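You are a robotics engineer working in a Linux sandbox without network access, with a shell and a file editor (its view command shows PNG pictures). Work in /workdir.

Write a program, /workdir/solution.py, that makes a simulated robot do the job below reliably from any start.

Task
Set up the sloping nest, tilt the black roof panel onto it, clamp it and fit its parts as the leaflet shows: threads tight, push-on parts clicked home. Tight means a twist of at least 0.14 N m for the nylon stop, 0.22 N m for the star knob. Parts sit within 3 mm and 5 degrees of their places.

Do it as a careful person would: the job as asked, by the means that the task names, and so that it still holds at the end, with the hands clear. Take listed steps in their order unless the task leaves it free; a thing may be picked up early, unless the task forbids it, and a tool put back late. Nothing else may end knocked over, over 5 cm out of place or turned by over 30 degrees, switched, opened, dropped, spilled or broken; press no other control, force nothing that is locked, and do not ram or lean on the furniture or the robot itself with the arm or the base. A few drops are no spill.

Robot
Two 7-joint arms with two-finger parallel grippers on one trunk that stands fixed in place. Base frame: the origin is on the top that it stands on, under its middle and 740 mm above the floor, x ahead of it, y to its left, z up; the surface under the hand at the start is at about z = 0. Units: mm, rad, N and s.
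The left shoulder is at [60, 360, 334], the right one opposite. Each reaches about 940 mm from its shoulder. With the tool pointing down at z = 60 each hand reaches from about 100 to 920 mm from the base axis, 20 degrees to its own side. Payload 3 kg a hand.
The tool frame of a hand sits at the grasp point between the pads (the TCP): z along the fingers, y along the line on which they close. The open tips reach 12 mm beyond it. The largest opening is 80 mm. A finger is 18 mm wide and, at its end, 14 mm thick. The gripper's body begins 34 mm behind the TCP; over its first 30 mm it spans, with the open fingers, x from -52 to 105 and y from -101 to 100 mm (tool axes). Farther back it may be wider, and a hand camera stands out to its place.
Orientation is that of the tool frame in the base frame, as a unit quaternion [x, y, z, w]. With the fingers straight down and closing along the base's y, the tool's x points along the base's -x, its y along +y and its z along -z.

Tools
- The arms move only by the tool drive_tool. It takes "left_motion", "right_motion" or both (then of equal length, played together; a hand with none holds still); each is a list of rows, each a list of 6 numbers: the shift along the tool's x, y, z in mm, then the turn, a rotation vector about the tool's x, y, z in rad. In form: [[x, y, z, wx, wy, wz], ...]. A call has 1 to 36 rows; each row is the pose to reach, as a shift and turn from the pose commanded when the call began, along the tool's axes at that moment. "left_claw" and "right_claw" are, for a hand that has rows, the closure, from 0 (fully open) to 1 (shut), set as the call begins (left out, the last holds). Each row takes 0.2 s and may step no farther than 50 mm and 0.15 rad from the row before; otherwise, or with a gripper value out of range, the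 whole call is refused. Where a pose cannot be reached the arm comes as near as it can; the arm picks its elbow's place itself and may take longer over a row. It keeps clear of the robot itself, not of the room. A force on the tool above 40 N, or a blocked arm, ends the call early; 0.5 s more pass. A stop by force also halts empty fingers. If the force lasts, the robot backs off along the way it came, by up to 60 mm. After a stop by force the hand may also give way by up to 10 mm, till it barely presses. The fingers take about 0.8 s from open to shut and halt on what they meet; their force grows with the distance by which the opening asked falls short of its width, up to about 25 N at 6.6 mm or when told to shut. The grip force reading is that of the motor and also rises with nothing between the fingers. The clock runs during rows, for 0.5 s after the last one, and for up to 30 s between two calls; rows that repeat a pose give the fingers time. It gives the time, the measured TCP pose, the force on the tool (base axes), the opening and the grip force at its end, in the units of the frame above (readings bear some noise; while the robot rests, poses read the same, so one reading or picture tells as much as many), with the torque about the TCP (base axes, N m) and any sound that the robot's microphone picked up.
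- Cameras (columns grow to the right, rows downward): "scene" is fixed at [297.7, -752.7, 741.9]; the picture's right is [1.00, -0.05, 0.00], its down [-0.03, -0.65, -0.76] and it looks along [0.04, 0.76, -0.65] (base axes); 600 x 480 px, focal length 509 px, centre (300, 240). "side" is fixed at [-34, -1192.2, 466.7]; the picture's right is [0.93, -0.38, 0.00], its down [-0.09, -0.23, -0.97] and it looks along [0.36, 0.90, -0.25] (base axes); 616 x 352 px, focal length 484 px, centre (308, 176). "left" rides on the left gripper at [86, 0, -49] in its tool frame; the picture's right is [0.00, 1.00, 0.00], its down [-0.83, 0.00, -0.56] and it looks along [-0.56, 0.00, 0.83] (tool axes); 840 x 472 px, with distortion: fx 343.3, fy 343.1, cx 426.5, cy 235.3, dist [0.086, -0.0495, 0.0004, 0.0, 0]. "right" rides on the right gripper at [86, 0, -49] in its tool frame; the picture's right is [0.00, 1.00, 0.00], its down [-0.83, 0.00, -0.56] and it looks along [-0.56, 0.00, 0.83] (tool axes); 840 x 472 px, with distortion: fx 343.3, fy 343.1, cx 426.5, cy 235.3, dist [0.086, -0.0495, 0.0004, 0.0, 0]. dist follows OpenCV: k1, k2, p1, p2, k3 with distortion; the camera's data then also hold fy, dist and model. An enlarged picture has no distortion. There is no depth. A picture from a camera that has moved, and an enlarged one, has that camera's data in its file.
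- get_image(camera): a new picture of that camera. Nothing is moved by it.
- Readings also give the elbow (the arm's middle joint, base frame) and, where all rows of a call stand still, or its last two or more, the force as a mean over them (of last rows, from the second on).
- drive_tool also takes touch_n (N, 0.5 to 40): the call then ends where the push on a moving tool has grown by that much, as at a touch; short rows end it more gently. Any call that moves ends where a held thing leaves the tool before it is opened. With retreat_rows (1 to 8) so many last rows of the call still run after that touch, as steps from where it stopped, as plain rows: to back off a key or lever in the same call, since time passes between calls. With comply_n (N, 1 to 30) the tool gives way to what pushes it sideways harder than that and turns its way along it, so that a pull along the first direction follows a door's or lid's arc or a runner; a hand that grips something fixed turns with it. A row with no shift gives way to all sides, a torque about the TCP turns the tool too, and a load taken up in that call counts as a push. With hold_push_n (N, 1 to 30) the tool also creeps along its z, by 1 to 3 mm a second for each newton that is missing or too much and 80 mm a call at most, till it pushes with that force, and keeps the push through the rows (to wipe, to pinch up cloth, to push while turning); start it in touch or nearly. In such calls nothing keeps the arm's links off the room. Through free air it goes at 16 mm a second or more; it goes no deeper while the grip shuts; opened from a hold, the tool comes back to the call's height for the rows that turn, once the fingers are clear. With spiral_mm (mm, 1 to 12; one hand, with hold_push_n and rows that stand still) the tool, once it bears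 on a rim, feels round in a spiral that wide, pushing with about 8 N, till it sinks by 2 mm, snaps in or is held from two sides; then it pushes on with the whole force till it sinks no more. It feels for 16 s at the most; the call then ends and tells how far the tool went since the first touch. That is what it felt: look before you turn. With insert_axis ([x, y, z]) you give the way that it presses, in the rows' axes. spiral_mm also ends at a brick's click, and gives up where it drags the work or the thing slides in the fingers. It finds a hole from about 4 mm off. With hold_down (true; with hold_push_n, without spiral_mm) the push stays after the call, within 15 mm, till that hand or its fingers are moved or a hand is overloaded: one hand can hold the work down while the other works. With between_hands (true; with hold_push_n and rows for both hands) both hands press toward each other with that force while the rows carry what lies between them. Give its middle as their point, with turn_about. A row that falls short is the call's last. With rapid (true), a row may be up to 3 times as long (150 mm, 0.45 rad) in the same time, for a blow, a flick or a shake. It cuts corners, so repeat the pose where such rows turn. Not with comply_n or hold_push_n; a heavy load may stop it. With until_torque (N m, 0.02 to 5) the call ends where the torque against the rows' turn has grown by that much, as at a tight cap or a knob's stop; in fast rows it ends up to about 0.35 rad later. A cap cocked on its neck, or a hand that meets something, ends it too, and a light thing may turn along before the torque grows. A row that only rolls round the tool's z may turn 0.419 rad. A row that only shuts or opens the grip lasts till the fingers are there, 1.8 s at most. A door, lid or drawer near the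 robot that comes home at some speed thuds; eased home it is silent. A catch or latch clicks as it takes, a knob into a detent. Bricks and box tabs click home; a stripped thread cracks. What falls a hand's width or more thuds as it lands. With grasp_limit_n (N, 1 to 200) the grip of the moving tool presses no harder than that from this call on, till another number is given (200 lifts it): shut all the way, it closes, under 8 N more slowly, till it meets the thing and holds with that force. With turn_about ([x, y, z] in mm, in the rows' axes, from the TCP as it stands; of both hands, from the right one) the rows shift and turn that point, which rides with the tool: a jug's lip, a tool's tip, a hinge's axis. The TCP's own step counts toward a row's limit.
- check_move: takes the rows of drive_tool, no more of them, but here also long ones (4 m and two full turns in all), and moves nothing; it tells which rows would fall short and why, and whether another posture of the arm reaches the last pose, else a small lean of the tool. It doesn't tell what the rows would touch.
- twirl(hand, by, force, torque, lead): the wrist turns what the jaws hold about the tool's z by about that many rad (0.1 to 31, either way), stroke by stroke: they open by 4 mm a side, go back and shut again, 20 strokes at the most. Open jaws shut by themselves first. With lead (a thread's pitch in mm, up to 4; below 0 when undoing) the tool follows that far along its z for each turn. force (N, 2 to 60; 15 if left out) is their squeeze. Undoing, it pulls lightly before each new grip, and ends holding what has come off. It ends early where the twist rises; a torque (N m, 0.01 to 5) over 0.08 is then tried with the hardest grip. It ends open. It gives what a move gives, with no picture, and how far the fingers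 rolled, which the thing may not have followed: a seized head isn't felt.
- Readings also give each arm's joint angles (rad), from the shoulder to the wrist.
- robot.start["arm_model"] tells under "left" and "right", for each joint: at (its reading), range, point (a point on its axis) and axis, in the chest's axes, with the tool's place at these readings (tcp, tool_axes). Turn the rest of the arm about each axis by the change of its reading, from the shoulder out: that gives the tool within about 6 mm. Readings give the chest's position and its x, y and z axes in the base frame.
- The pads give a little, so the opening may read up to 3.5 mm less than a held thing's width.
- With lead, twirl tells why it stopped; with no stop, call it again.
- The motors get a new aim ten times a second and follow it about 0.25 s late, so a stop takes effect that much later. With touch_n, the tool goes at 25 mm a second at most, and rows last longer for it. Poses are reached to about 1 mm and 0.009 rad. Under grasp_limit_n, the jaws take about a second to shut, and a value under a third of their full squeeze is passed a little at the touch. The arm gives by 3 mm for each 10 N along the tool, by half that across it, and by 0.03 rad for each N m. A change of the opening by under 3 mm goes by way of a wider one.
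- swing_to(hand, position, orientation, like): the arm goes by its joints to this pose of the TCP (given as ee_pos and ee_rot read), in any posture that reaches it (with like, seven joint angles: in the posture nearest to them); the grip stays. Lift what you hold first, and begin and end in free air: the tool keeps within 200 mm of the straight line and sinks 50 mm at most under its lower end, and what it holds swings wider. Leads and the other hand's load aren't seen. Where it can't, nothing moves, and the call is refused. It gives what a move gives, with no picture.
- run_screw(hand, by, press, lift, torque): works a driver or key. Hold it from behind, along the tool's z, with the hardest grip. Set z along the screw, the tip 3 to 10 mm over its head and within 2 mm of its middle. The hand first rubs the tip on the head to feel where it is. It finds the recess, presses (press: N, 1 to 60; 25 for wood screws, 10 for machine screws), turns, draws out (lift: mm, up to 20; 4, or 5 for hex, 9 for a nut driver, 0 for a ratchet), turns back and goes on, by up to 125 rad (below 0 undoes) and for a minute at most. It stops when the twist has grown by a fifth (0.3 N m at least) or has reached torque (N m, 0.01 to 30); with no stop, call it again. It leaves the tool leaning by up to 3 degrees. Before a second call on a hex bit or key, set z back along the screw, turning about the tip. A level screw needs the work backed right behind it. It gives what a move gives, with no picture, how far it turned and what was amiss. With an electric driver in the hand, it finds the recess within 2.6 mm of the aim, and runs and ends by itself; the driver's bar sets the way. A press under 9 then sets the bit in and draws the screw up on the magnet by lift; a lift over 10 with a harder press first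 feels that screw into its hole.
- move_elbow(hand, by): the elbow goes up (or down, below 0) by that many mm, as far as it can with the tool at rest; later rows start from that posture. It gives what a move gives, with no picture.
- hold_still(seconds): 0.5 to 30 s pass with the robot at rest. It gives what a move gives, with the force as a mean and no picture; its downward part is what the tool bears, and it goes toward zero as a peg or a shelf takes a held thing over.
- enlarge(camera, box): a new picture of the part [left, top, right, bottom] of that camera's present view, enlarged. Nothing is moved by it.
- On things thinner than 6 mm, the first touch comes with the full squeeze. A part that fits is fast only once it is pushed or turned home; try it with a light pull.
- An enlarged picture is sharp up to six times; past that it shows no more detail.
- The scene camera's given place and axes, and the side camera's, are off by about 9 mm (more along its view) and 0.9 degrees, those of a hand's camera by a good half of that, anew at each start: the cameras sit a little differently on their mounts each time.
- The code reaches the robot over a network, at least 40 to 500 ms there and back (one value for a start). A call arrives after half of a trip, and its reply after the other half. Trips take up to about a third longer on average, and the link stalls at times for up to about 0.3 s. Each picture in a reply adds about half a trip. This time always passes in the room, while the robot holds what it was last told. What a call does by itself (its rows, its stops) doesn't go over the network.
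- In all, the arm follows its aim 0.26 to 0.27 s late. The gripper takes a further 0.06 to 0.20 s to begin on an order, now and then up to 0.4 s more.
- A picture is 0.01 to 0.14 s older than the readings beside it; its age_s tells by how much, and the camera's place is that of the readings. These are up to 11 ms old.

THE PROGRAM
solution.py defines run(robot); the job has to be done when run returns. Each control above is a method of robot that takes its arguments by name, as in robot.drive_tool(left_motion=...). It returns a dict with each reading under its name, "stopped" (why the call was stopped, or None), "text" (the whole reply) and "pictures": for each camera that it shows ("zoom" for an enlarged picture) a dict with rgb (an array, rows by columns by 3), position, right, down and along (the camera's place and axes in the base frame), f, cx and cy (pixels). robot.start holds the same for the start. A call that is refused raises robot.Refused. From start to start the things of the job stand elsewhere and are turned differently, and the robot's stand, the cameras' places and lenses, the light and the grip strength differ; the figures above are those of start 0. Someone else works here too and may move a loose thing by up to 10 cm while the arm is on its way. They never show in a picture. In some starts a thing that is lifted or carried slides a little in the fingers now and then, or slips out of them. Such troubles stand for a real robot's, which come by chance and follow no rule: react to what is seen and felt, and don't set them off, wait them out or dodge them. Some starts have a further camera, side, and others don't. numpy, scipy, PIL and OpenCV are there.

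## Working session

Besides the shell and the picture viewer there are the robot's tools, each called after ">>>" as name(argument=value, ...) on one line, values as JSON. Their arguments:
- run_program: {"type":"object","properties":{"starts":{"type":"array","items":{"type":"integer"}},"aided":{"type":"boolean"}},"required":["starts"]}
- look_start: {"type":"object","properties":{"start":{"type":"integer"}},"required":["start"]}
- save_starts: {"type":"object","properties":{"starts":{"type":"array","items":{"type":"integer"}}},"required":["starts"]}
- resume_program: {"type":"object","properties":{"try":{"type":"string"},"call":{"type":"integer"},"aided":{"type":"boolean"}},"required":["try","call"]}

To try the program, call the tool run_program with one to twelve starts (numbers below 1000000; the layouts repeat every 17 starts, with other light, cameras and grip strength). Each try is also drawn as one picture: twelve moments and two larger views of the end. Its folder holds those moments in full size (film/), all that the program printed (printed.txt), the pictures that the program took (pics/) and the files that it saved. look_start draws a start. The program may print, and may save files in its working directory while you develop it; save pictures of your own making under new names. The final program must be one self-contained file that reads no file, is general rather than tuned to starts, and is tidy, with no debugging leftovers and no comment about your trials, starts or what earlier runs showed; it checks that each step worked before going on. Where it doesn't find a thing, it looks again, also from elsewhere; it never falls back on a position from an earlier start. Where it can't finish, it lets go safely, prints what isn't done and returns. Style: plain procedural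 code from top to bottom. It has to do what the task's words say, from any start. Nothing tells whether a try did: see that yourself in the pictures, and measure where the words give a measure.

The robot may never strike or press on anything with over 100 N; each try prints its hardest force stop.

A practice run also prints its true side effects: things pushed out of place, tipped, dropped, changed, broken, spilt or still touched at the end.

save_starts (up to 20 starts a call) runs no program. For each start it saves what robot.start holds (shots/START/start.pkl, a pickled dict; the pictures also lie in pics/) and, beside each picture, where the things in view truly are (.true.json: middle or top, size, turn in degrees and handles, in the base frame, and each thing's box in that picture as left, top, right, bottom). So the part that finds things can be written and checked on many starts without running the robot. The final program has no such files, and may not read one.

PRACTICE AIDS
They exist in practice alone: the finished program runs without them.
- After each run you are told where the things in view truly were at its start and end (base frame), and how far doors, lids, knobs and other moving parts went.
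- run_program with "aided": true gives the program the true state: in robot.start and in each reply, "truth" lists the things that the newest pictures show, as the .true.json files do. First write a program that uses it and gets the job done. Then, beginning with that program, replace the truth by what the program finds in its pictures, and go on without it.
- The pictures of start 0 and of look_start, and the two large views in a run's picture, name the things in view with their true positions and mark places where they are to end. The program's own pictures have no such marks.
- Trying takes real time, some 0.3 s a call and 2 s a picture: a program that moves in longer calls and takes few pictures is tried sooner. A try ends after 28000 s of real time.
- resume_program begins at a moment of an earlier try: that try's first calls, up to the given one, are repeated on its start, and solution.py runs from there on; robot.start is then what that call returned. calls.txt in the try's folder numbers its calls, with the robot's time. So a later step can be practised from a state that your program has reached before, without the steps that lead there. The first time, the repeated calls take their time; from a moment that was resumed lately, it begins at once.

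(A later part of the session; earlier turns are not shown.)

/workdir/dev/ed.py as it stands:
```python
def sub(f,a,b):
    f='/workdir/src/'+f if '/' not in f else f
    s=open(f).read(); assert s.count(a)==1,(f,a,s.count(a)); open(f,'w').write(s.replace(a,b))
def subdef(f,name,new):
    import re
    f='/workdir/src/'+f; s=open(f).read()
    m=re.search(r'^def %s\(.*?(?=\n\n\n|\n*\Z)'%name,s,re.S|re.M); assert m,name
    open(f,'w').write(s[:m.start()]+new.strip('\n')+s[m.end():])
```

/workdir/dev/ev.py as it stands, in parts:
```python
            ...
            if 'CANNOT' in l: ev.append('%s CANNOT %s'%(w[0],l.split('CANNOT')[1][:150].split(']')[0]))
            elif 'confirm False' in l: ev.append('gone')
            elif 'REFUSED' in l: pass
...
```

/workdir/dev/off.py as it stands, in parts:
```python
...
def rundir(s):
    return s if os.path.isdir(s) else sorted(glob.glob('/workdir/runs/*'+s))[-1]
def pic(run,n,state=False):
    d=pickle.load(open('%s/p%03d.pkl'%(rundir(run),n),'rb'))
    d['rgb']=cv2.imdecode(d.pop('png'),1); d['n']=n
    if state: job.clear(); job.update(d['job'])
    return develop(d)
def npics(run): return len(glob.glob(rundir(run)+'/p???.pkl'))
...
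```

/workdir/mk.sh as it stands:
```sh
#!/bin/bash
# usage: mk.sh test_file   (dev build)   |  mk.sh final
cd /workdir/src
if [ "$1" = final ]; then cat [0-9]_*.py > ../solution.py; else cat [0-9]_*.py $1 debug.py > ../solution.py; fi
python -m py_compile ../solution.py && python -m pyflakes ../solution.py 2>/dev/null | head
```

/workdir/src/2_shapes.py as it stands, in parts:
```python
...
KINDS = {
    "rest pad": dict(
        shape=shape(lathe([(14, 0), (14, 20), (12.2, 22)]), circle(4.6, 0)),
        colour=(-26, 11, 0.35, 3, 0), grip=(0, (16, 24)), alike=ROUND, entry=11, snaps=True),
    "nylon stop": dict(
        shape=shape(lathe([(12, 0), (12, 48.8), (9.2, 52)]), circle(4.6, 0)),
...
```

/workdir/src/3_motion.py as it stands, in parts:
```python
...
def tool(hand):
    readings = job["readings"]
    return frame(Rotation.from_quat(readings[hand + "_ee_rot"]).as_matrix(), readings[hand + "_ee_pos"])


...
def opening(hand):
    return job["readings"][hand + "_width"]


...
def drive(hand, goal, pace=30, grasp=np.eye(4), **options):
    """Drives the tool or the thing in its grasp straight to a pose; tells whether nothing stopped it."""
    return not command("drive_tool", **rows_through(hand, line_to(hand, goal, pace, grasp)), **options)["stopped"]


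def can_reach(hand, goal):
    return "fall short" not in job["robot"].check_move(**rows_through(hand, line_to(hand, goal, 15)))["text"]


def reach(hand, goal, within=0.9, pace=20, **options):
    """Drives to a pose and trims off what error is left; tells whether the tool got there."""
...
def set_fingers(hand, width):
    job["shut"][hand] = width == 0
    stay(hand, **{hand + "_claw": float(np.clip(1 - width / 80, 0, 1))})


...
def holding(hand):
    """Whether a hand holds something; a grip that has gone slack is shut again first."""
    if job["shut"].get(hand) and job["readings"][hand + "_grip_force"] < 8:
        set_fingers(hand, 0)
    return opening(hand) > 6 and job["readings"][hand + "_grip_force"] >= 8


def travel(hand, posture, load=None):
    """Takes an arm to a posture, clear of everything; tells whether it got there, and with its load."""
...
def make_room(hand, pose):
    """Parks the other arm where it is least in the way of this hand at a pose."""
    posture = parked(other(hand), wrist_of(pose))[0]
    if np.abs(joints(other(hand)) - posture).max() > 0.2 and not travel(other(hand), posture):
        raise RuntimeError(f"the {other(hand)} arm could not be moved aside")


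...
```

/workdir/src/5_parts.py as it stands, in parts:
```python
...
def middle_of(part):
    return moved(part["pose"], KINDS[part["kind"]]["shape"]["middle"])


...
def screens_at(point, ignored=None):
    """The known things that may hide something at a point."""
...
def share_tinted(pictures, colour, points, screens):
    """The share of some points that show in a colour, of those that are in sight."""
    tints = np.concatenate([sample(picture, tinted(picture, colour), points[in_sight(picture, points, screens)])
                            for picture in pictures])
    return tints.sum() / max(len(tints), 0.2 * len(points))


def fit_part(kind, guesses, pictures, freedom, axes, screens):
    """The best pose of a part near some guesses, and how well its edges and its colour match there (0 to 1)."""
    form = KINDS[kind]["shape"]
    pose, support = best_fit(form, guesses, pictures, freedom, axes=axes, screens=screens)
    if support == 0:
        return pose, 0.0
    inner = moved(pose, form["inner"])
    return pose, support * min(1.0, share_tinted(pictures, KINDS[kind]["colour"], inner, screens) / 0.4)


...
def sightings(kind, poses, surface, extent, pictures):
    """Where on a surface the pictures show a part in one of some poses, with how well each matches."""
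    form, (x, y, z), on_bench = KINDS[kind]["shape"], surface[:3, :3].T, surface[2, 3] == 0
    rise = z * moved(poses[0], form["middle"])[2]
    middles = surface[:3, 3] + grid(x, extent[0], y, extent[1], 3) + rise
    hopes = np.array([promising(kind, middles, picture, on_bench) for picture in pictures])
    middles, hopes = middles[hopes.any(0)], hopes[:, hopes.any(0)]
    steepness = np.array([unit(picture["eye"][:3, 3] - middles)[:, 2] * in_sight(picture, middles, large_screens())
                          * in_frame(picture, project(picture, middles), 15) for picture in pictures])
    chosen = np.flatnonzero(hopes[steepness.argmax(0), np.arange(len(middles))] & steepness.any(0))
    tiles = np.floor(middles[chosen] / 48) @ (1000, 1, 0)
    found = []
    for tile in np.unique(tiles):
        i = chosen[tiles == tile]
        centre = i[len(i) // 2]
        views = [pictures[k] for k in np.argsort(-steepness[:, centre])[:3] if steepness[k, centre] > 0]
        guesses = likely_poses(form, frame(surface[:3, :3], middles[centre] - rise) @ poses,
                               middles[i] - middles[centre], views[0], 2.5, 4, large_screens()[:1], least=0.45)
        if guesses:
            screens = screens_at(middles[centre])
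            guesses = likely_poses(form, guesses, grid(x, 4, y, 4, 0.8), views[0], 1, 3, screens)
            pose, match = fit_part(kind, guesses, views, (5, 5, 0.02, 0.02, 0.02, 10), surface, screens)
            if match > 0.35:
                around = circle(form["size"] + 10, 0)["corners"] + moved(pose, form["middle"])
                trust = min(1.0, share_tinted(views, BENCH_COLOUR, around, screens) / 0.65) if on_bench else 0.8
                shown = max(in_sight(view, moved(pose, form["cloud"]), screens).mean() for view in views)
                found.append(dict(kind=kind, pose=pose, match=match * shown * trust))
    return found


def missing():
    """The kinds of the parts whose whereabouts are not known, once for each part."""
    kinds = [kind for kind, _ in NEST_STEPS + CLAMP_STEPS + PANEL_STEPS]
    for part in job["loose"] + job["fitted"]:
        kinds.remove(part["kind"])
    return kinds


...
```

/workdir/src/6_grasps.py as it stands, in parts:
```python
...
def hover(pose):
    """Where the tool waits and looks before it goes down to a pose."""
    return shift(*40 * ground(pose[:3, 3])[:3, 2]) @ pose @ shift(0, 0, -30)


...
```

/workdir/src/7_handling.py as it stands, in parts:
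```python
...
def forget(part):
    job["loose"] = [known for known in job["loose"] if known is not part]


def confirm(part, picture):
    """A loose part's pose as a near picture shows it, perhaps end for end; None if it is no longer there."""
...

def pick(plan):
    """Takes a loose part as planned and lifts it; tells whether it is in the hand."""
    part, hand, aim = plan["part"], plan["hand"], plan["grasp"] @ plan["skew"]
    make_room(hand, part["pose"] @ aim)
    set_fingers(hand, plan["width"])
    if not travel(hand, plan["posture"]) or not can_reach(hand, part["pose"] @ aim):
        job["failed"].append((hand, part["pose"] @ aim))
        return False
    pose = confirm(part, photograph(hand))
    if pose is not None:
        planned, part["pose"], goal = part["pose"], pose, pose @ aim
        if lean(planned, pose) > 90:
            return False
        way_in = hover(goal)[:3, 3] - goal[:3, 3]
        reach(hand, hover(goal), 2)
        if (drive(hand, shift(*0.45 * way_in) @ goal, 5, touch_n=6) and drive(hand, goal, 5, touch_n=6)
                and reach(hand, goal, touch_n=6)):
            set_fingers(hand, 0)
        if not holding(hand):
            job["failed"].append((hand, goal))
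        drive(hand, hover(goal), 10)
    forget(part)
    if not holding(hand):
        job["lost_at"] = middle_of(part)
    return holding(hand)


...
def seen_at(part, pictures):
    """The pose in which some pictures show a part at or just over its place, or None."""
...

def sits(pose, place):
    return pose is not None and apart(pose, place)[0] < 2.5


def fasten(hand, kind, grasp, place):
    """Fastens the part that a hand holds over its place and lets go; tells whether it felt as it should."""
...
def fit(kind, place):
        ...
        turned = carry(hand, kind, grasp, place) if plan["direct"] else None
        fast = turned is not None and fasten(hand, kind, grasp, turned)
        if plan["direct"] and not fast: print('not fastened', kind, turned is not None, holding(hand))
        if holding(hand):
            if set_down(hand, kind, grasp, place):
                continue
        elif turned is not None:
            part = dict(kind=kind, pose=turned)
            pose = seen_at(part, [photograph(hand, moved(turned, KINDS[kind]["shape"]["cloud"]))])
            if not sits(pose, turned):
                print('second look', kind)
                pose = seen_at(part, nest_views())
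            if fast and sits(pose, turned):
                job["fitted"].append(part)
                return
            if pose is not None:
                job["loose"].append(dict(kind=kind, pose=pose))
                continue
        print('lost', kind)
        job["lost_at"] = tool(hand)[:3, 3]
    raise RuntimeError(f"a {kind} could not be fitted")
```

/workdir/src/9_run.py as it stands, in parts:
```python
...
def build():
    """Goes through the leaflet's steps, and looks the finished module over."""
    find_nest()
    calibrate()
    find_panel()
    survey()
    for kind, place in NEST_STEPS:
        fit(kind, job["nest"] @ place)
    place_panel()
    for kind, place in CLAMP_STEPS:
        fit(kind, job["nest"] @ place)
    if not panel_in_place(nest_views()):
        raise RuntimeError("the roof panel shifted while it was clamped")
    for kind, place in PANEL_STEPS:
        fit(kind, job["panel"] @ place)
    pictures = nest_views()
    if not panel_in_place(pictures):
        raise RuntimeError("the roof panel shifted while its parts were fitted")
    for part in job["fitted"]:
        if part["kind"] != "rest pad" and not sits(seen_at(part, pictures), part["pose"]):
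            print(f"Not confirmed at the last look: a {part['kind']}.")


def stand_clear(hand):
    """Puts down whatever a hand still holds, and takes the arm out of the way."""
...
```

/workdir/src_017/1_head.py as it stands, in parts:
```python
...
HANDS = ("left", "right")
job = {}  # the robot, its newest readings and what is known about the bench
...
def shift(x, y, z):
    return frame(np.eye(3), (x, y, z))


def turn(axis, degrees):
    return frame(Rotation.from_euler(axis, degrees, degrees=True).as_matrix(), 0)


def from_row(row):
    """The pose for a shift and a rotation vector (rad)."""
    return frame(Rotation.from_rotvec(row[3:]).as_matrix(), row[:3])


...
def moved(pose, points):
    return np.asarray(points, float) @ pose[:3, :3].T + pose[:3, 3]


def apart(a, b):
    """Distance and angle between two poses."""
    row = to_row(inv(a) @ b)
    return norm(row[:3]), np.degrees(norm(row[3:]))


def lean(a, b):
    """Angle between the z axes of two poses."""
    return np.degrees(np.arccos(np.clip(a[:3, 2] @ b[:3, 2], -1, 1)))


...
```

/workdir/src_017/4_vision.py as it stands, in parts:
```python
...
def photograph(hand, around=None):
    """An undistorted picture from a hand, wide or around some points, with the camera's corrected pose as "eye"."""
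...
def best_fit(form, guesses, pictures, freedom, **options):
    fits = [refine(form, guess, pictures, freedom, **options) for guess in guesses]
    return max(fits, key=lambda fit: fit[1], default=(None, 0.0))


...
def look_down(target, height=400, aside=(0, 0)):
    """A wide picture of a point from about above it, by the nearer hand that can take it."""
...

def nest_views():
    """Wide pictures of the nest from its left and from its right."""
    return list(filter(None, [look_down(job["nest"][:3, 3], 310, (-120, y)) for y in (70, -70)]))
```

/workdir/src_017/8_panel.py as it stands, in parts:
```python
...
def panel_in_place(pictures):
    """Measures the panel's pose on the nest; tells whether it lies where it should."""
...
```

View /workdir/v/a.png

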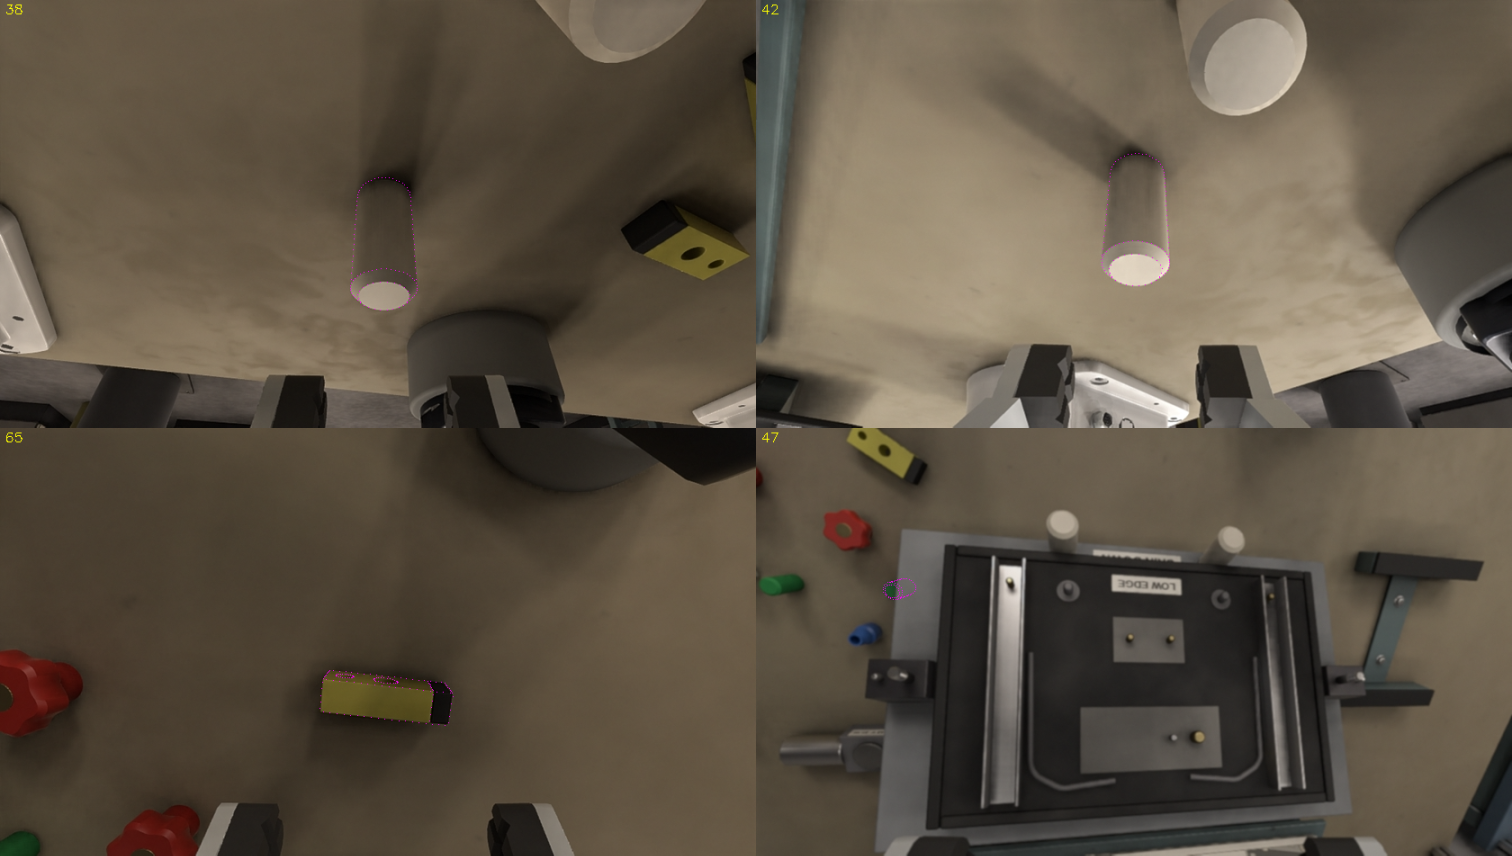

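```bash
cd /workdir; cat > /tmp/e5.py <<'EOF'
exec(open('/workdir/dev/ed.py').read())
subdef('5_parts.py','fit_part','''
def fit_part(kind, guesses, pictures, freedom, axes, screens, tint=0.2):
    """The best pose of a part near some guesses, and its match (0 to 1); tint is the share that must show its colour."""
    form = KINDS[kind]["shape"]
    pose, support = best_fit(form, guesses, pictures, freedom, axes=axes, screens=screens)
    inner = moved(pose, form["inner"])
    return pose, support * min(1.0, share_tinted(pictures, KINDS[kind]["colour"], inner, screens) / tint)
''')
sub('5_parts.py','(5, 5, 0.02, 0.02, 0.02, 10), surface, screens)','(5, 5, 0.02, 0.02, 0.02, 10), surface, screens, 0.4)')
EOF
python /tmp/e5.py
cat > dev/t19.py <<'EOF'
"""seen_at: match against height over the place"""
exec(open('/workdir/dev/off.py').read().split("if __name__")[0])
def log(*a): pass
def _show(*a): pass
def curve(part,ps):
    kind,place=part['kind'],part['pose']; sc=screens_at(middle_of(part),part); form=KINDS[kind]['shape']; r=[]
    for z in (-6,-3,0,3,6,9):
        poses=[place@shift(0,0,z)@turn('z',s) for s in (range(0,60,10) if kind=='star knob' else (0,))]
        r.append(fit_part(kind,poses,ps,(0.7,0.7,0.05,0.2,0.2,3),place,sc)[1])
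    return r
near,far,absent={}, {}, {}
for run in sys.argv[1:]:
    L=open(rundir(run)+'/log.txt').read().split('\n'); N=npics(run); pic(run,N,True); final=list(job['fitted'])
    for l in L:
        if 'PIC' in l and l.endswith('build/fit'):
            n=int(l.split()[2]); p=pic(run,n,True); part=final[len(job['fitted'])]
            near.setdefault(part['kind'],[]).append(curve(part,[p]))
    V=[int(l.split()[2]) for l in L if 'PIC' in l and 'build/nest_views' in l]
    ps=[pic(run,n,True) for n in V[:2]]
    for part in final[10:]: absent.setdefault(part['kind'],[]).append(curve(part,ps))
    ps=[pic(run,n,True) for n in V[-2:]]; old=job['panel']; panel_in_place(ps)
    for part in job['fitted'][10:]: part['pose']=job['panel']@inv(old)@part['pose']
    for part in job['fitted'][4:]: far.setdefault(part['kind'],[]).append(curve(part,ps))
for name,d in (('near',near),('far',far),('absent',absent)):
    for k,v in d.items():
        v=np.array(v); print(name,k,'min@0 %.2f max %.2f'%(v[:,2].min(),v[:,2:].max()),'mean',v.mean(0),'worst lead over +6/9: %.2f, over -6: %.2f'%((v[:,2]-v[:,4:].max(1)).min(),(v[:,2]-v[:,0]).min()))
EOF
python dev/t19.py 017_start{7,106,107,111,112,114,116}
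```

```text
near rest pad min@0 0.82 max 0.98 mean [0.33 0.63 0.93 0.48 0.24 0.16] worst lead over +6/9: 0.59, over -6: 0.47
near nylon stop min@0 0.76 max 0.98 mean [0.59 0.53 0.9  0.52 0.42 0.39] worst lead over +6/9: 0.33, over -6: 0.23
near clamp bar min@0 0.81 max 0.99 mean [0.36 0.71 0.91 0.55 0.42 0.42] worst lead over +6/9: 0.35, over -6: 0.46
near star knob min@0 0.75 max 0.86 mean [0.19 0.42 0.8  0.32 0.21 0.18] worst lead over +6/9: 0.49, over -6: 0.56
near rail buffer min@0 0.81 max 0.96 mean [0.41 0.54 0.9  0.57 0.43 0.41] worst lead over +6/9: 0.30, over -6: 0.33
near rail slider min@0 0.63 max 0.88 mean [0.59 0.71 0.78 0.65 0.58 0.53] worst lead over +6/9: -0.08, over -6: 0.00
near drain spout min@0 0.82 max 0.98 mean [0.34 0.47 0.93 0.4  0.28 0.21] worst lead over +6/9: 0.56, over -6: 0.51
near motor min@0 0.48 max 0.76 mean [0.3  0.47 0.66 0.35 0.25 0.22] worst lead over +6/9: 0.26, over -6: 0.18
near control box min@0 0.68 max 0.84 mean [0.51 0.44 0.78 0.49 0.38 0.34] worst lead over +6/9: 0.26, over -6: 0.20
far nylon stop min@0 0.66 max 0.83 mean [0.28 0.55 0.77 0.66 0.34 0.33] worst lead over +6/9: 0.36, over -6: 0.40
far clamp bar min@0 0.57 max 0.72 mean [0.35 0.5  0.67 0.5  0.46 0.37] worst lead over +6/9: 0.16, over -6: 0.13
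far star knob min@0 0.71 max 0.78 mean [0.31 0.55 0.74 0.56 0.27 0.19] worst lead over +6/9: 0.43, over -6: 0.30
far rail buffer min@0 0.58 max 0.74 mean [0.32 0.41 0.67 0.57 0.33 0.3 ] worst lead over +6/9: 0.27, over -6: 0.29
far rail slider min@0 0.58 max 0.72 mean [0.39 0.48 0.64 0.5  0.43 0.35] worst lead over +6/9: 0.14, over -6: 0.14
far drain spout min@0 0.66 max 0.84 mean [0.27 0.54 0.78 0.65 0.36 0.25] worst lead over +6/9: 0.25, over -6: 0.40
far motor min@0 0.64 max 0.78 mean [0.5  0.61 0.71 0.61 0.49 0.38] worst lead over +6/9: 0.14, over -6: 0.16
far control box min@0 0.72 max 0.82 mean [0.55 0.65 0.77 0.58 0.46 0.3 ] worst lead over +6/9: 0.20, over -6: 0.08
absent rail buffer min@0 0.00 max 0.00 mean [0. 0. 0. 0. 0. 0.] worst lead over +6/9: 0.00, over -6: 0.00
absent rail slider min@0 0.17 max 0.31 mean [0.16 0.2  0.22 0.21 0.21 0.2 ] worst lead over +6/9: -0.04, over -6: 0.01
absent drain spout min@0 0.00 max 0.00 mean [0. 0. 0. 0. 0. 0.] worst lead over +6/9: 0.00, over -6: 0.00
absent motor min@0 0.12 max 0.22 mean [0.12 0.13 0.14 0.18 0.19 0.19] worst lead over +6/9: -0.07, over -6: 0.01
absent control box min@0 0.06 max 0.09 mean [0.02 0.01 0.07 0.07 0.07 0.05] worst lead over +6/9: -0.01, over -6: 0.04
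```

```bash
cd /workdir; cat > /tmp/e6.py <<'EOF'
exec(open('/workdir/dev/ed.py').read())
subdef('7_handling.py','seen_at','''
def height_seen(part, pictures):
    """How far over its place some pictures show a part: 0 if it sits there, None if it is not there at all."""
    kind, place, screens = part["kind"], part["pose"], screens_at(middle_of(part), part)
    matches = {}
    for height in (0, 4, 7, 10, 13):
        guesses = [place @ shift(0, 0, height) @ turn("z", spin)
                   for spin in (range(0, 60, 10) if kind == "star knob" else (0,))]
        match = fit_part(kind, guesses, pictures, (0.7, 0.7, 0.05, 0.2, 0.2, 3), place, screens)[1]
        matches[height] = match - 0.15 * (height > 0)
    height = max(matches, key=matches.get)
    log('   seen', kind, height, '>', round(matches[height], 2), job["heard"])
    return height if matches[height] > 0.38 else None
''')
s=open('/workdir/src/7_handling.py').read()
s=s.replace('''def sits(pose, place):
    return pose is not None and apart(pose, place)[0] < 2.5


''','')
open('/workdir/src/7_handling.py','w').write(s)
sub('7_handling.py','''            pose = seen_at(part, [photograph(hand, moved(turned, KINDS[kind]["shape"]["cloud"]))])
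            if not sits(pose, turned):
                print('second look', kind)
                pose = seen_at(part, nest_views())
            if fast and sits(pose, turned):
                job["fitted"].append(part)
                return
            if pose is not None:
                job["loose"].append(dict(kind=kind, pose=pose))
                continue
''','''            height = height_seen(part, [photograph(hand, moved(turned, KINDS[kind]["shape"]["cloud"]))])
            if height != 0:
                print('second look', kind)
                height = height_seen(part, nest_views())
            if fast and height == 0:
                job["fitted"].append(part)
                return
            if height is not None:
                job["loose"].append(dict(kind=kind, pose=turned @ shift(0, 0, height)))
                continue
''')
sub('9_run.py','not sits(seen_at(part, pictures), part["pose"])','height_seen(part, pictures) != 0')
subdef('4_vision.py','nest_views','''
def nest_views():
    """Wide pictures of the nest from its left and from its right."""
    pictures = [look_down(job["nest"][:3, 3], 310, (-120, y)) for y in (70, -70)]
    if not any(pictures):
        raise RuntimeError("no hand could get a view of the nest")
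    return list(filter(None, pictures))
''')
subdef('7_handling.py','pick','''
def pick(plan):
    """Takes a loose part as planned and lifts it; tells whether it is in the hand."""
    part, hand, aim = plan["part"], plan["hand"], plan["grasp"] @ plan["skew"]
    planned = part["pose"]
    make_room(hand, planned @ aim)
    set_fingers(hand, plan["width"])
    if not travel(hand, plan["posture"]) or not can_reach(hand, planned @ aim):
        job["failed"].append((hand, planned @ aim))
        return False
    pose = confirm(part, photograph(hand))
    if pose is not None:
        part["pose"], goal = pose, pose @ aim
        if lean(planned, pose) > 90:
            return False
        reach(hand, hover(goal), 2)
        if (drive(hand, goal + 0.45 * (hover(goal) - goal), 5, touch_n=6) and drive(hand, goal, 5, touch_n=6)
                and reach(hand, goal, touch_n=6)):
            set_fingers(hand, 0)
        drive(hand, hover(goal), 10)
    forget(part)
    if not holding(hand):
        job["failed"].append((hand, planned @ aim))
        job["lost_at"] = middle_of(part)
    return holding(hand)
''')
EOF
python /tmp/e6.py
cat > /tmp/t.py <<'EOF'
exec(open('/workdir/dev/off.py').read().split("if __name__")[0])
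out={}
def log(_,k,h,__,m,___): out.setdefault(k,[]).append((m,h))
for run in sys.argv[1:]:
    L=open(rundir(run)+'/log.txt').read().split('\n')
    V=[int(l.split()[2]) for l in L if 'PIC' in l and 'build/nest_views' in l]
    ps=[pic(run,n,True) for n in V[-2:]]
    for part in job['fitted'][4:]: height_seen(part,ps)
for k,v in out.items(): print(k,min(v),max(h for _,h in v))
EOF
python /tmp/t.py 017_start{7,106,107,111,112,114,116}
```

```text
nylon stop (np.float64(0.66), 0) 0
clamp bar (np.float64(0.57), 0) 0
star knob (np.float64(0.71), 0) 0
rail buffer (np.float64(0.59), 0) 0
rail slider (np.float64(0.42), 0) 0
drain spout (np.float64(0.66), 0) 0
motor (np.float64(0.64), 0) 0
control box (np.float64(0.73), 0) 0
```

```bash
cd /workdir; sed -i 's/(0.7, 0.7, 0.05, 0.2, 0.2, 3)/(1, 1, 0.05, 0.2, 0.2, 3)/' src/7_handling.py; cat > src/t_stress.py <<'EOF'

TRACE=['fit_panel','plan_direct','plan_any','plan_strokes','confirm','plan_rest']
P_PICK,P_NEST,PANEL_DROP=0.4,0.1,True
_S={}
class _Proxy:
    def __init__(s,r): s.r=r
    def __getattr__(s,n): return getattr(s.r,n)
    def enlarge(s,**a):
        r=s.r.enlarge(**a); _S['truth']=r.get('truth'); return r
def _truth(kind):
    t=_S.get('truth') or []
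    if isinstance(t,dict): t=t.get('things') or [x for v in t.values() for x in (v if isinstance(v,list) else v.get('things',[]))]
    log('   TRUTH',[{k:v for k,v in x.items() if k in('centre','size','yaw','tilt')} for x in t if isinstance(x,dict) and kind in x.get('name','')])
def _drop(hand,up,tilt,aside):
    r=_S['rng']; a=r.uniform(0,6.28); T=tool(hand)
    drive(hand,shift(*r.normal(size=2)*aside,up)@T@from_row(np.r_[0,0,0,np.radians(tilt)*np.array([np.cos(a),np.sin(a),0])]),15)
    set_fingers(hand,opening(hand)+12); set_fingers(hand,0); _S['armed']=False
    log('   DROP',_S['kind'],tool(hand)[:3,3],job['heard'][-1:])
_pick,_carry,_fit,_begin,_survey,_carry_panel=pick,carry,fit,begin,survey,carry_panel
def begin(robot):
    _begin(robot); job['robot']=_Proxy(robot); _S['rng']=np.random.default_rng(int(abs(robot.start['left_ee_pos'][0])*10)); _S['kind']='x'
def survey():
    m=missing(); n=len(job['loose']); t=time.process_time(); _survey()
    if len(m)<5: log('   SURVEY',m,'%.0fs'%(time.process_time()-t),[(_show(p),round(p['match'],2)) for p in job['loose'][n:]]); _truth(_S['kind'])
def pick(plan):
    ok=_pick(plan)
    if ok and _S['armed'] and _S['rng'].random()<P_PICK:
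        _drop(plan['hand'],_S['rng'].uniform(10,110),_S['rng'].uniform(10,35),3); job['lost_at']=middle_of(plan['part']); print('drop',_S['kind']); return False
    return ok
def carry(hand,*a):
    r=_carry(hand,*a)
    if r is not None and _S['armed'] and _S['rng'].random()<P_NEST:
        _drop(hand,50,0,20); print('drop over nest',_S['kind']); return None
    return r
def carry_panel(hand):
    if PANEL_DROP and 'panel' not in _S:
        _S['panel']=1; T=tool(hand); drive(hand,shift(0,0,_S['rng'].uniform(0,50))@T,10)
        set_fingers(hand,70); set_fingers(hand,0); log('   DROP panel'); return False
    return _carry_panel(hand)
def fit(kind,place):
    _S.update(armed=True,kind=kind)
    try: _fit(kind,place)
    except RuntimeError as e:
        print('GAVE UP',e); log('   GAVE UP',e)
        for h in sorted(HANDS,key=holding,reverse=True): stand_clear(h)
EOF
./mk.sh t_stress.py
```

```text
(no output)
```

>>> run_program(starts=[1,2,3,6,13], aided=true)

```text
start 1: the program crashed; ended at 191 s after 111 calls; force stops 0; side effects: tn pad3 on the floor; picture: runs/018_start1/film.png
truly, at the start (base frame, mm): black roof panel middle [345.0, 555.0, 46.0], turned 0.0 degrees; clamp bar middle [203.0, -20.0, 7.0], turned -121.0 degrees; rail slider middle [296.0, -157.0, 18.0], turned -80.0 degrees; clamp bar middle [138.0, -40.0, 7.0], turned -99.0 degrees; rail slider middle [351.0, -264.0, 18.0], turned -94.0 degrees; rest pad middle [211.0, 398.0, 11.0], turned -74.0 degrees; rest pad middle [220.0, 305.0, 11.0], turned -91.0 degrees; rest pad middle [220.0, 224.0, 11.0], turned -84.0 degrees; rest pad middle [154.0, 152.0, 11.0], turned -89.0 degrees; nylon stop middle [217.0, 86.0, 26.0], turned -113.0 degrees; nylon stop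 middle [118.0, 103.0, 26.0], turned -104.0 degrees; star knob middle [269.0, -56.0, 15.0], turned -74.0 degrees; rail buffer middle [318.0, -24.0, 17.0], turned -95.0 degrees; drain spout middle [456.0, -17.0, 17.0], turned -93.0 degrees; star knob middle [231.0, -134.0, 15.0], turned -80.0 degrees; rail buffer middle [320.0, -119.0, 17.0], turned -65.0 degrees
truly, at the end (base frame, mm): black roof panel middle [345.0, 555.0, 46.0], turned 0.0 degrees; clamp bar middle [203.0, -20.0, 7.0], turned -121.0 degrees; rail slider middle [296.0, -157.0, 18.0], turned -80.0 degrees; clamp bar middle [138.0, -40.0, 7.0], turned -99.0 degrees; rail slider middle [351.0, -264.0, 18.0], turned -94.0 degrees; rest pad middle [211.0, 398.0, 11.0], turned -74.0 degrees; rest pad middle [220.0, 305.0, 11.0], turned -91.0 degrees; rest pad middle [423.0, 310.0, 157.0], turned -80.0 degrees; rest pad middle [-130.0, -195.0, -726.0], turned -10.0 degrees; nylon stop middle [217.0, 86.0, 26.0], turned -113.0 degrees; nylon stop middle [118.0, 103.0, 26.0], turned -104.0 degrees; star knob middle [269.0, -56.0, 15.0], turned -74.0 degrees; rail buffer middle [318.0, -24.0, 17.0], turned -95.0 degrees; drain spout middle [456.0, -17.0, 17.0], turned -93.0 degrees; star knob middle [231.0, -134.0, 15.0], turned -80.0 degrees; rail buffer middle [320.0, -119.0, 17.0], turned -65.0 degrees
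drop over nest rest pad
not fastened rest pad False False
lost rest pad
Traceback (most recent call last):
  File "solution.py", line 1675, in run
    build()
    ~~~~~^^
  File "solution.py", line 1646, in build
    fit(kind, job["nest"] @ place)
    ~~~^^^^^^^^^^^^^^^^^^^^^^^^^^^
  File "solution.py", line 1723, in fit
    try: _fit(kind,place)
         ~~~~^^^^^^^^^^^^
  File "solution.py", line 1510, in fit
    survey()
    ~~~~~~^^
  File "solution.py", line 1704, in survey
    m=missing(); n=len(job['loose']); t=time.process_time(); _survey()
                                                             ~~~~~~~^^
  File "solution.py", line 1007, in survey
    discover(pictures, strays=False)
    ~~~~~~~~^^^^^^^^^^^^^^^^^^^^^^^^
  File "solution.py", line 988, in discover
    found = [part for poses, surface in cases for part in sightings(kind, poses, *surface, pictures)
                                                          ~~~~~~~~~^^^^^^^^^^^^^^^^^^^^^^^^^^^^^^^^^
  File "solution.py", line 959, in sightings
    pose, match = fit_part(kind, guesses, views, (5, 5, 0.02, 0.02, 0.02, 10), surface, screens, 0.4)
                  ~~~~~~~~^^^^^^^^^^^^^^^^^^^^^^^^^^^^^^^^^^^^^^^^^^^^^^^^^^^^^^^^^^^^^^^^^^^^^^^^^^^
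  File "solution.py", line 905, in fit_part
    inner = moved(pose, form["inner"])
  File "solution.py", line 48, in moved
    return np.asarray(points, float) @ pose[:3, :3].T + pose[:3, 3]
                                       ~~~~^^^^^^^^
TypeError: 'NoneType' object is not subscriptable

start 2: the program crashed; ended at 2658 s after 1188 calls; force stops 16, the hardest at 51 N; side effects: none; picture: runs/018_start2/film.png
truly, at the start (base frame, mm): black roof panel middle [395.0, 405.0, 46.0], turned 0.0 degrees; clamp bar middle [187.0, -177.0, 7.0], turned -100.0 degrees; rail slider middle [376.0, -323.0, 18.0], turned -103.0 degrees; clamp bar middle [191.0, -254.0, 7.0], turned -82.0 degrees; rail slider middle [298.0, -379.0, 18.0], turned -101.0 degrees; rest pad middle [295.0, 88.0, 11.0], turned -78.0 degrees; rest pad middle [267.0, 242.0, 11.0], turned -66.0 degrees; rest pad middle [210.0, 144.0, 11.0], turned -81.0 degrees; rest pad middle [259.0, 37.0, 11.0], turned -71.0 degrees; nylon stop middle [254.0, -36.0, 26.0], turned -57.0 degrees; nylon stop middle [197.0, -43.0, 26.0], turned -80.0 degrees; star knob middle [220.0, -98.0, 15.0], turned -68.0 degrees; rail buffer middle [302.0, -144.0, 17.0], turned -92.0 degrees; drain spout middle [477.0, -174.0, 17.0], turned -64.0 degrees; star knob middle [301.0, -248.0, 15.0], turned -69.0 degrees; rail buffer middle [389.0, -278.0, 17.0], turned -125.0 degrees
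truly, at the end (base frame, mm): black roof panel middle [410.0, 51.0, 145.0], turned -90.0 degrees; clamp bar middle [408.0, 225.0, 148.0], turned 89.0 degrees; rail slider middle [376.0, -323.0, 18.0], turned -103.0 degrees; clamp bar middle [408.0, -125.0, 148.0], turned -90.0 degrees; rail slider middle [298.0, -379.0, 18.0], turned -101.0 degrees; rest pad middle [473.0, -60.0, 157.0], turned -81.0 degrees; rest pad middle [304.0, 210.0, 14.0], turned 132.0 degrees; rest pad middle [369.0, 160.0, 97.0], turned -18.0 degrees; nylon stop middle [312.0, 120.0, 81.0], turned -25.0 degrees; nylon stop middle [312.0, -20.0, 81.0], turned 109.0 degrees; star knob middle [395.0, 226.0, 173.0], turned 58.0 degrees; rail buffer middle [274.0, -180.0, 8.0], turned -37.0 degrees; drain spout middle [477.0, -174.0, 17.0], turned -64.0 degrees; star knob middle [398.0, -126.0, 167.0], turned -169.0 degrees; rail buffer middle [340.0, 161.0, 119.0], turned 102.0 degrees; drain spout middle [377.0, -178.0, 17.0], turned -56.0 degrees
an take it
drop nylon stop
pick failed nylon stop
pick failed nylon stop
pick failed nylon stop
lost nylon stop
pick failed nylon stop
panel again False
pick failed clamp bar
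drop over nest star knob
not fastened star knob False False
lost star knob
not fastened star knob True False
second look star knob
not fastened star knob False False
lost star knob
not fastened star knob True True
not fastened star knob True True
not fastened star knob True True
not fastened star knob True True
not fastened star knob True True
not fastened star knob True True
lost star knob
not fastened star knob True True
not fastened star knob True True
not fastened star knob True True
GAVE UP a star knob could not be fitted
drop over nest star knob
not fastened star knob False False
lost star knob
drop rail buffer
pick failed rail buffer
Traceback (most recent call last):
  File "solution.py", line 1675, in run
    build()
    ~~~~~^^
  File "solution.py", line 1653, in build
    fit(kind, job["panel"] @ place)
    ~~~^^^^^^^^^^^^^^^^^^^^^^^^^^^^
  File "solution.py", line 1723, in fit
    try: _fit(kind,place)
         ~~~~^^^^^^^^^^^^
  File "solution.py", line 1510, in fit
    survey()
    ~~~~~~^^
  File "solution.py", line 1704, in survey
    m=missing(); n=len(job['loose']); t=time.process_time(); _survey()
                                                             ~~~~~~~^^
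  File "solution.py", line 1008, in survey
    discover(pictures, strays=True)
    ~~~~~~~~^^^^^^^^^^^^^^^^^^^^^^^
  File "solution.py", line 988, in discover
    found = [part for poses, surface in cases for part in sightings(kind, poses, *surface, pictures)
                                                          ~~~~~~~~~^^^^^^^^^^^^^^^^^^^^^^^^^^^^^^^^^
  File "solution.py", line 959, in sightings
    pose, match = fit_part(kind, guesses, views, (5, 5, 0.02, 0.02, 0.02, 10), surface, screens, 0.4)
                  ~~~~~~~~^^^^^^^^^^^^^^^^^^^^^^^^^^^^^^^^^^^^^^^^^^^^^^^^^^^^^^^^^^^^^^^^^^^^^^^^^^^
  File "solution.py", line 905, in fit_part
    inner = moved(pose, form["inner"])
  File "solution.py", line 48, in moved
    return np.asarray(points, float) @ pose[:3, :3].T + pose[:3, 3]
                                       ~~~~^^^^^^^^
TypeError: 'NoneType' object is not subscriptable

start 3: the program ran to its end; ended at 2355 s after 1082 calls; force stops 0; side effects: tn knob0 on the floor; picture: runs/018_start3/film.png
truly, at the start (base frame, mm): black roof panel middle [395.0, 505.0, 46.0], turned 0.0 degrees; clamp bar middle [295.0, -50.0, 7.0], turned -106.0 degrees; rail slider middle [412.0, -251.0, 18.0], turned -99.0 degrees; clamp bar middle [236.0, -78.0, 7.0], turned -84.0 degrees; rail slider middle [237.0, -172.0, 18.0], turned -77.0 degrees; rest pad middle [174.0, 294.0, 11.0], turned -124.0 degrees; rest pad middle [269.0, 257.0, 11.0], turned -123.0 degrees; rest pad middle [301.0, 198.0, 11.0], turned -60.0 degrees; rest pad middle [298.0, 137.0, 11.0], turned -89.0 degrees; nylon stop middle [184.0, 170.0, 26.0], turned -114.0 degrees; nylon stop middle [196.0, 35.0, 26.0], turned -124.0 degrees; star knob middle [309.0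, -121.0, 15.0], turned -101.0 degrees; rail buffer middle [383.0, -90.0, 17.0], turned -63.0 degrees; drain spout middle [528.0, -85.0, 17.0], turned -126.0 degrees; star knob middle [298.0, -183.0, 15.0], turned -106.0 degrees; rail buffer middle [403.0, -180.0, 17.0], turned -57.0 degrees
truly, at the end (base frame, mm): black roof panel middle [410.0, 149.0, 145.0], turned -90.0 degrees; clamp bar middle [408.0, -25.0, 148.0], turned -90.0 degrees; rail slider middle [365.0, 259.0, 135.0], turned -90.0 degrees; clamp bar middle [408.0, 326.0, 148.0], turned 90.0 degrees; rail slider middle [365.0, 39.0, 135.0], turned -90.0 degrees; rest pad middle [369.0, 260.0, 97.0], turned -147.0 degrees; rest pad middle [473.0, 260.0, 157.0], turned -119.0 degrees; rest pad middle [369.0, 40.0, 97.0], turned 90.0 degrees; rest pad middle [473.0, 40.0, 157.0], turned -149.0 degrees; nylon stop middle [312.0, 80.0, 81.0], turned 25.0 degrees; nylon stop middle [312.0, 220.0, 81.0], turned -104.0 degrees; star knob middle [-790.0, 880.0, -724.0], turned 55.0 degrees; rail buffer middle [340.0, 39.0, 119.0], turned 38.0 degrees; drain spout middle [342.0, 215.0, 120.0], turned -79.0 degrees; star knob middle [398.0, 326.0, 167.0], turned -169.0 degrees; rail buffer middle [340.0, 259.0, 119.0], turned 31.0 degrees
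pick failed rest pad
drop rest pad
pick failed rest pad
drop nylon stop
pick failed nylon stop
drop nylon stop
pick failed nylon stop
pick failed nylon stop
pick failed nylon stop
panel again False
drop clamp bar
pick failed clamp bar
pick failed clamp bar
drop clamp bar
pick failed clamp bar
drop over nest star knob
not fastened star knob False False
lost star knob
GAVE UP a star knob was not found
drop rail buffer
pick failed rail buffer
drop drain spout
pick failed drain spout
The module is built.

start 6: the program ran to its end; ended at 1141 s after 432 calls; force stops 6, the hardest at 60 N; side effects: none; picture: runs/018_start6/film.png
truly, at the start (base frame, mm): black roof panel middle [395.0, 505.0, 46.0], turned 0.0 degrees; clamp bar middle [203.0, -51.0, 7.0], turned -92.0 degrees; rail slider middle [251.0, -193.0, 18.0], turned -77.0 degrees; clamp bar middle [248.0, -110.0, 7.0], turned -95.0 degrees; rail slider middle [337.0, -320.0, 18.0], turned -100.0 degrees; rest pad middle [285.0, 325.0, 11.0], turned -120.0 degrees; rest pad middle [223.0, 274.0, 11.0], turned -80.0 degrees; rest pad middle [197.0, 208.0, 11.0], turned -113.0 degrees; rest pad middle [226.0, 121.0, 11.0], turned -123.0 degrees; nylon stop middle [376.0, -66.0, 26.0], turned -93.0 degrees; nylon stop middle [293.0, 75.0, 26.0], turned -92.0 degrees; star knob middle [290.0, -28.0, 15.0], turned -108.0 degrees; rail buffer middle [405.0, -104.0, 17.0], turned -105.0 degrees; drain spout middle [400.0, -151.0, 17.0], turned -121.0 degrees; star knob middle [334.0, -178.0, 15.0], turned -70.0 degrees; rail buffer middle [329.0, -128.0, 17.0], turned -60.0 degrees
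truly, at the end (base frame, mm): black roof panel middle [395.0, 505.0, 46.0], turned 0.0 degrees; clamp bar middle [203.0, -51.0, 7.0], turned -92.0 degrees; rail slider middle [251.0, -193.0, 18.0], turned -77.0 degrees; clamp bar middle [248.0, -110.0, 7.0], turned -95.0 degrees; rail slider middle [337.0, -320.0, 18.0], turned -100.0 degrees; rest pad middle [369.0, 260.0, 97.0], turned -132.0 degrees; rest pad middle [474.0, 40.0, 157.0], turned -73.0 degrees; rest pad middle [369.0, 40.0, 97.0], turned -110.0 degrees; rest pad middle [473.0, 260.0, 157.0], turned -103.0 degrees; nylon stop middle [312.0, 80.0, 81.0], turned -26.0 degrees; nylon stop middle [312.0, 220.0, 81.0], turned -61.0 degrees; star knob middle [290.0, -28.0, 15.0], turned -108.0 degrees; rail buffer middle [405.0, -104.0, 17.0], turned -105.0 degrees; drain spout middle [400.0, -151.0, 17.0], turned -121.0 degrees; star knob middle [334.0, -178.0, 15.0], turned -70.0 degrees; rail buffer middle [329.0, -128.0, 17.0], turned -60.0 degrees
drop rest pad
pick failed rest pad
not fastened rest pad True True
not fastened rest pad True True
pick failed rest pad
drop rest pad
pick failed rest pad
pick failed rest pad
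pick failed rest pad
pick failed rest pad
Not finished: the right arm could not be moved aside. Not fitted: clamp bar, clamp bar, star knob, star knob, rail buffer, rail buffer, rail slider, rail slider, drain spout, drain spout, motor, control box.

start 13: the program ran to its end; ended at 2772 s after 1051 calls; force stops 0; side effects: none; picture: runs/018_start13/film.png
truly, at the start (base frame, mm): black roof panel middle [395.0, 455.0, 46.0], turned 0.0 degrees; clamp bar middle [293.0, -59.0, 7.0], turned -75.0 degrees; rail slider middle [435.0, -326.0, 18.0], turned -85.0 degrees; clamp bar middle [152.0, -206.0, 7.0], turned -55.0 degrees; rail slider middle [416.0, -399.0, 18.0], turned -83.0 degrees; rest pad middle [259.0, 308.0, 11.0], turned -121.0 degrees; rest pad middle [288.0, 223.0, 11.0], turned -71.0 degrees; rest pad middle [290.0, 117.0, 11.0], turned -106.0 degrees; rest pad middle [220.0, 84.0, 11.0], turned -89.0 degrees; nylon stop middle [262.0, 14.0, 26.0], turned -63.0 degrees; nylon stop middle [144.0, 37.0, 26.0], turned -95.0 degrees; star knob middle [221.0, -137.0, 15.0], turned -83.0 degrees; rail buffer middle [277.0, -143.0, 17.0], turned -111.0 degrees; drain spout middle [384.0, -199.0, 17.0], turned -103.0 degrees; star knob middle [269.0, -218.0, 15.0], turned -115.0 degrees; rail buffer middle [317.0, -121.0, 17.0], turned -113.0 degrees
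truly, at the end (base frame, mm): black roof panel middle [410.0, 101.0, 145.0], turned -90.0 degrees; clamp bar middle [408.0, 275.0, 148.0], turned 89.0 degrees; rail slider middle [365.0, 212.0, 135.0], turned 90.0 degrees; clamp bar middle [408.0, -75.0, 148.0], turned -90.0 degrees; rail slider middle [267.0, -389.0, 8.0], turned 88.0 degrees; rest pad middle [473.0, -10.0, 157.0], turned -132.0 degrees; rest pad middle [473.0, 210.0, 157.0], turned -75.0 degrees; rest pad middle [369.0, 210.0, 97.0], turned -100.0 degrees; rest pad middle [137.0, 65.0, 14.0], turned -106.0 degrees; nylon stop middle [312.0, 170.0, 81.0], turned -44.0 degrees; nylon stop middle [312.0, 30.0, 81.0], turned 122.0 degrees; star knob middle [398.0, -76.0, 167.0], turned -107.0 degrees; rail buffer middle [340.0, -8.0, 119.0], turned 65.0 degrees; drain spout middle [342.0, 168.0, 120.0], turned 42.0 degrees; star knob middle [398.0, 276.0, 167.0], turned 121.0 degrees; rail buffer middle [340.0, 212.0, 119.0], turned -103.0 degrees
drop rest pad
pick failed rest pad
pick failed rest pad
GAVE UP a rest pad lies where no hand can take it
pick failed nylon stop
drop nylon stop
pick failed nylon stop
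panel again False
drop clamp bar
pick failed clamp bar
drop rail buffer
pick failed rail buffer
pick failed rail buffer
drop rail buffer
pick failed rail buffer
pick failed rail buffer
pick failed rail buffer
drop rail slider
pick failed rail slider
pick failed rail slider
pick failed rail slider
pick failed rail slider
pick failed rail slider
pick failed rail slider
pick failed rail slider
pick failed rail slider
pick failed rail slider
pick failed rail slider
pick failed rail slider
pick failed rail slider
pick failed rail slider
pick failed rail slider
GAVE UP a rail slider could not be fitted
drop drain spout
pick failed drain spout
pick failed drain spout
pick failed drain spout
pick failed drain spout
pick failed drain spout
pick failed drain spout
pick failed drain spout
pick failed drain spout
pick failed drain spout
pick failed drain spout
pick failed drain spout
pick failed drain spout
pick failed drain spout
pick failed drain spout
pick failed drain spout
GAVE UP a drain spout could not be fitted
The module is built.
```

```bash
cd /workdir; sed -i 's/confirm False/confirm None/' dev/ev.py; python dev/ev.py '018_start6' '018_start13' | cut -c1-200
```

```text
== 018_start6
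70 d pad [198,208,0,0,0,-1] r c3.7: 83 thud; DROP thud
141 d pad [133,228,0,0,0,-1] r c4.0: spiral; spiral; spiral; relay
= d pad [160,80,0,0,0,90] r c3.6: NOTRAVEL; relay
188 d pad [160,80,0,0,0,90] r c3.7: spiral; spiral; spiral; relay
= d pad [160,80,0,0,0,90] r c3.6: NOTRAVEL; relay
267 a pad [160,80,22,180,0,-90] r c3.4: 281 thud; DROP thud
291 a pad [177,41,22,-180,0,-178] r c4.3: relay
323 a pad [164,56,14,-90,75,13] r c5.2: relay
= d pad [160,80,0,0,0,120] r c3.5: NOTRAVEL; relay
== 018_start13
71 d pad [220,84,0,0,0,8] r c3.7: 81 thud; DROP thud
86 d pad [288,223,0,0,0,0] r c4.0: gone
188 d stop [144,38,0,0,0,-1] r c3.9: gone
210 a stop [247,-105,12,-13,90,124] l c2.6: relay
= d stop [180,-40,0,0,0,-120] l c3.1: NOTRAVEL; relay
299 a bar [294,-60,0,0,0,-165] l c5.0: relay
= d bar [201,-20,0,0,0,-120] r c4.4: NOTRAVEL; relay
361 a bar [177,-206,0,0,0,-118] l c4.9: relay
= d bar [200,-21,0,0,0,150] l c3.8: NOTRAVEL; relay
468 d buffer [278,-142,0,0,0,22] r c4.5: 481 thud; DROP thud
486 d buffer [301,-154,0,0,0,0] r c4.4: gone
518 a buffer [306,-158,8,168,90,-48] r c4.5: relay
= d buffer [200,-60,0,0,0,120] l c4.0: NOTRAVEL; relay
536 d buffer [200,-60,0,0,0,120] l c4.0: 551 thud; DROP thud
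556 d buffer [194,-69,0,0,0,1] l c3.7: gone
563 a buffer [186,-94,8,176,90,-116] l c5.2: relay
= d buffer [200,-60,0,0,0,90] l c3.8: NOTRAVEL; relay
579 d buffer [200,-60,0,0,0,90] l c3.7: gone
627 d slider [416,-399,0,0,0,97] r c3.9: 639 thud; DROP thud
681 d slider [267,-378,0,0,0,89] r c5.5: gone
688 d slider [267,-378,0,0,0,87] r c5.8: gone
734 d slider [267,-378,0,0,0,87] r c8.5: gone
741 d slider [267,-378,0,0,0,87] r c8.8: gone
748 d slider [267,-379,0,0,0,89] l c9.6: gone
777 a slider [267,-378,0,0,0,88] r c4.8: gone
784 a slider [267,-378,0,0,0,89] l c3.2: gone
799 a slider [267,-378,0,0,0,89] l c4.4: gone
813 d spout [422,-244,0,0,0,0] r c4.3: 823 thud; DROP thud
848 a spout [426,-245,34,-180,0,10] r c4.0: gone
858 a spout [427,-245,34,-180,0,10] r c3.4: gone
867 a spout [427,-241,34,-180,0,10] r c3.7: gone
876 a spout [428,-240,34,-180,0,10] l c4.6: gone
891 a spout [403,-235,10,-40,90,-55] r c5.6: gone
898 a spout [452,-240,10,-2,90,176] r c3.1: gone
909 d spout [422,-243,0,0,0,12] r c3.9: gone
916 a spout [447,-244,10,169,90,-14] r c5.7: gone
925 a spout [403,-236,10,-6,90,-20] r c6.0: gone
932 a spout [447,-242,10,-6,90,170] l c5.0: gone
947 a spout [423,-240,34,180,0,10] l c5.0: gone
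962 a spout [403,-235,10,-12,90,-27] r c5.9: gone
969 a spout [414,-239,10,4,90,-5] l c7.4: gone
983 a spout [423,-240,34,180,0,10] r c4.9: gone
```

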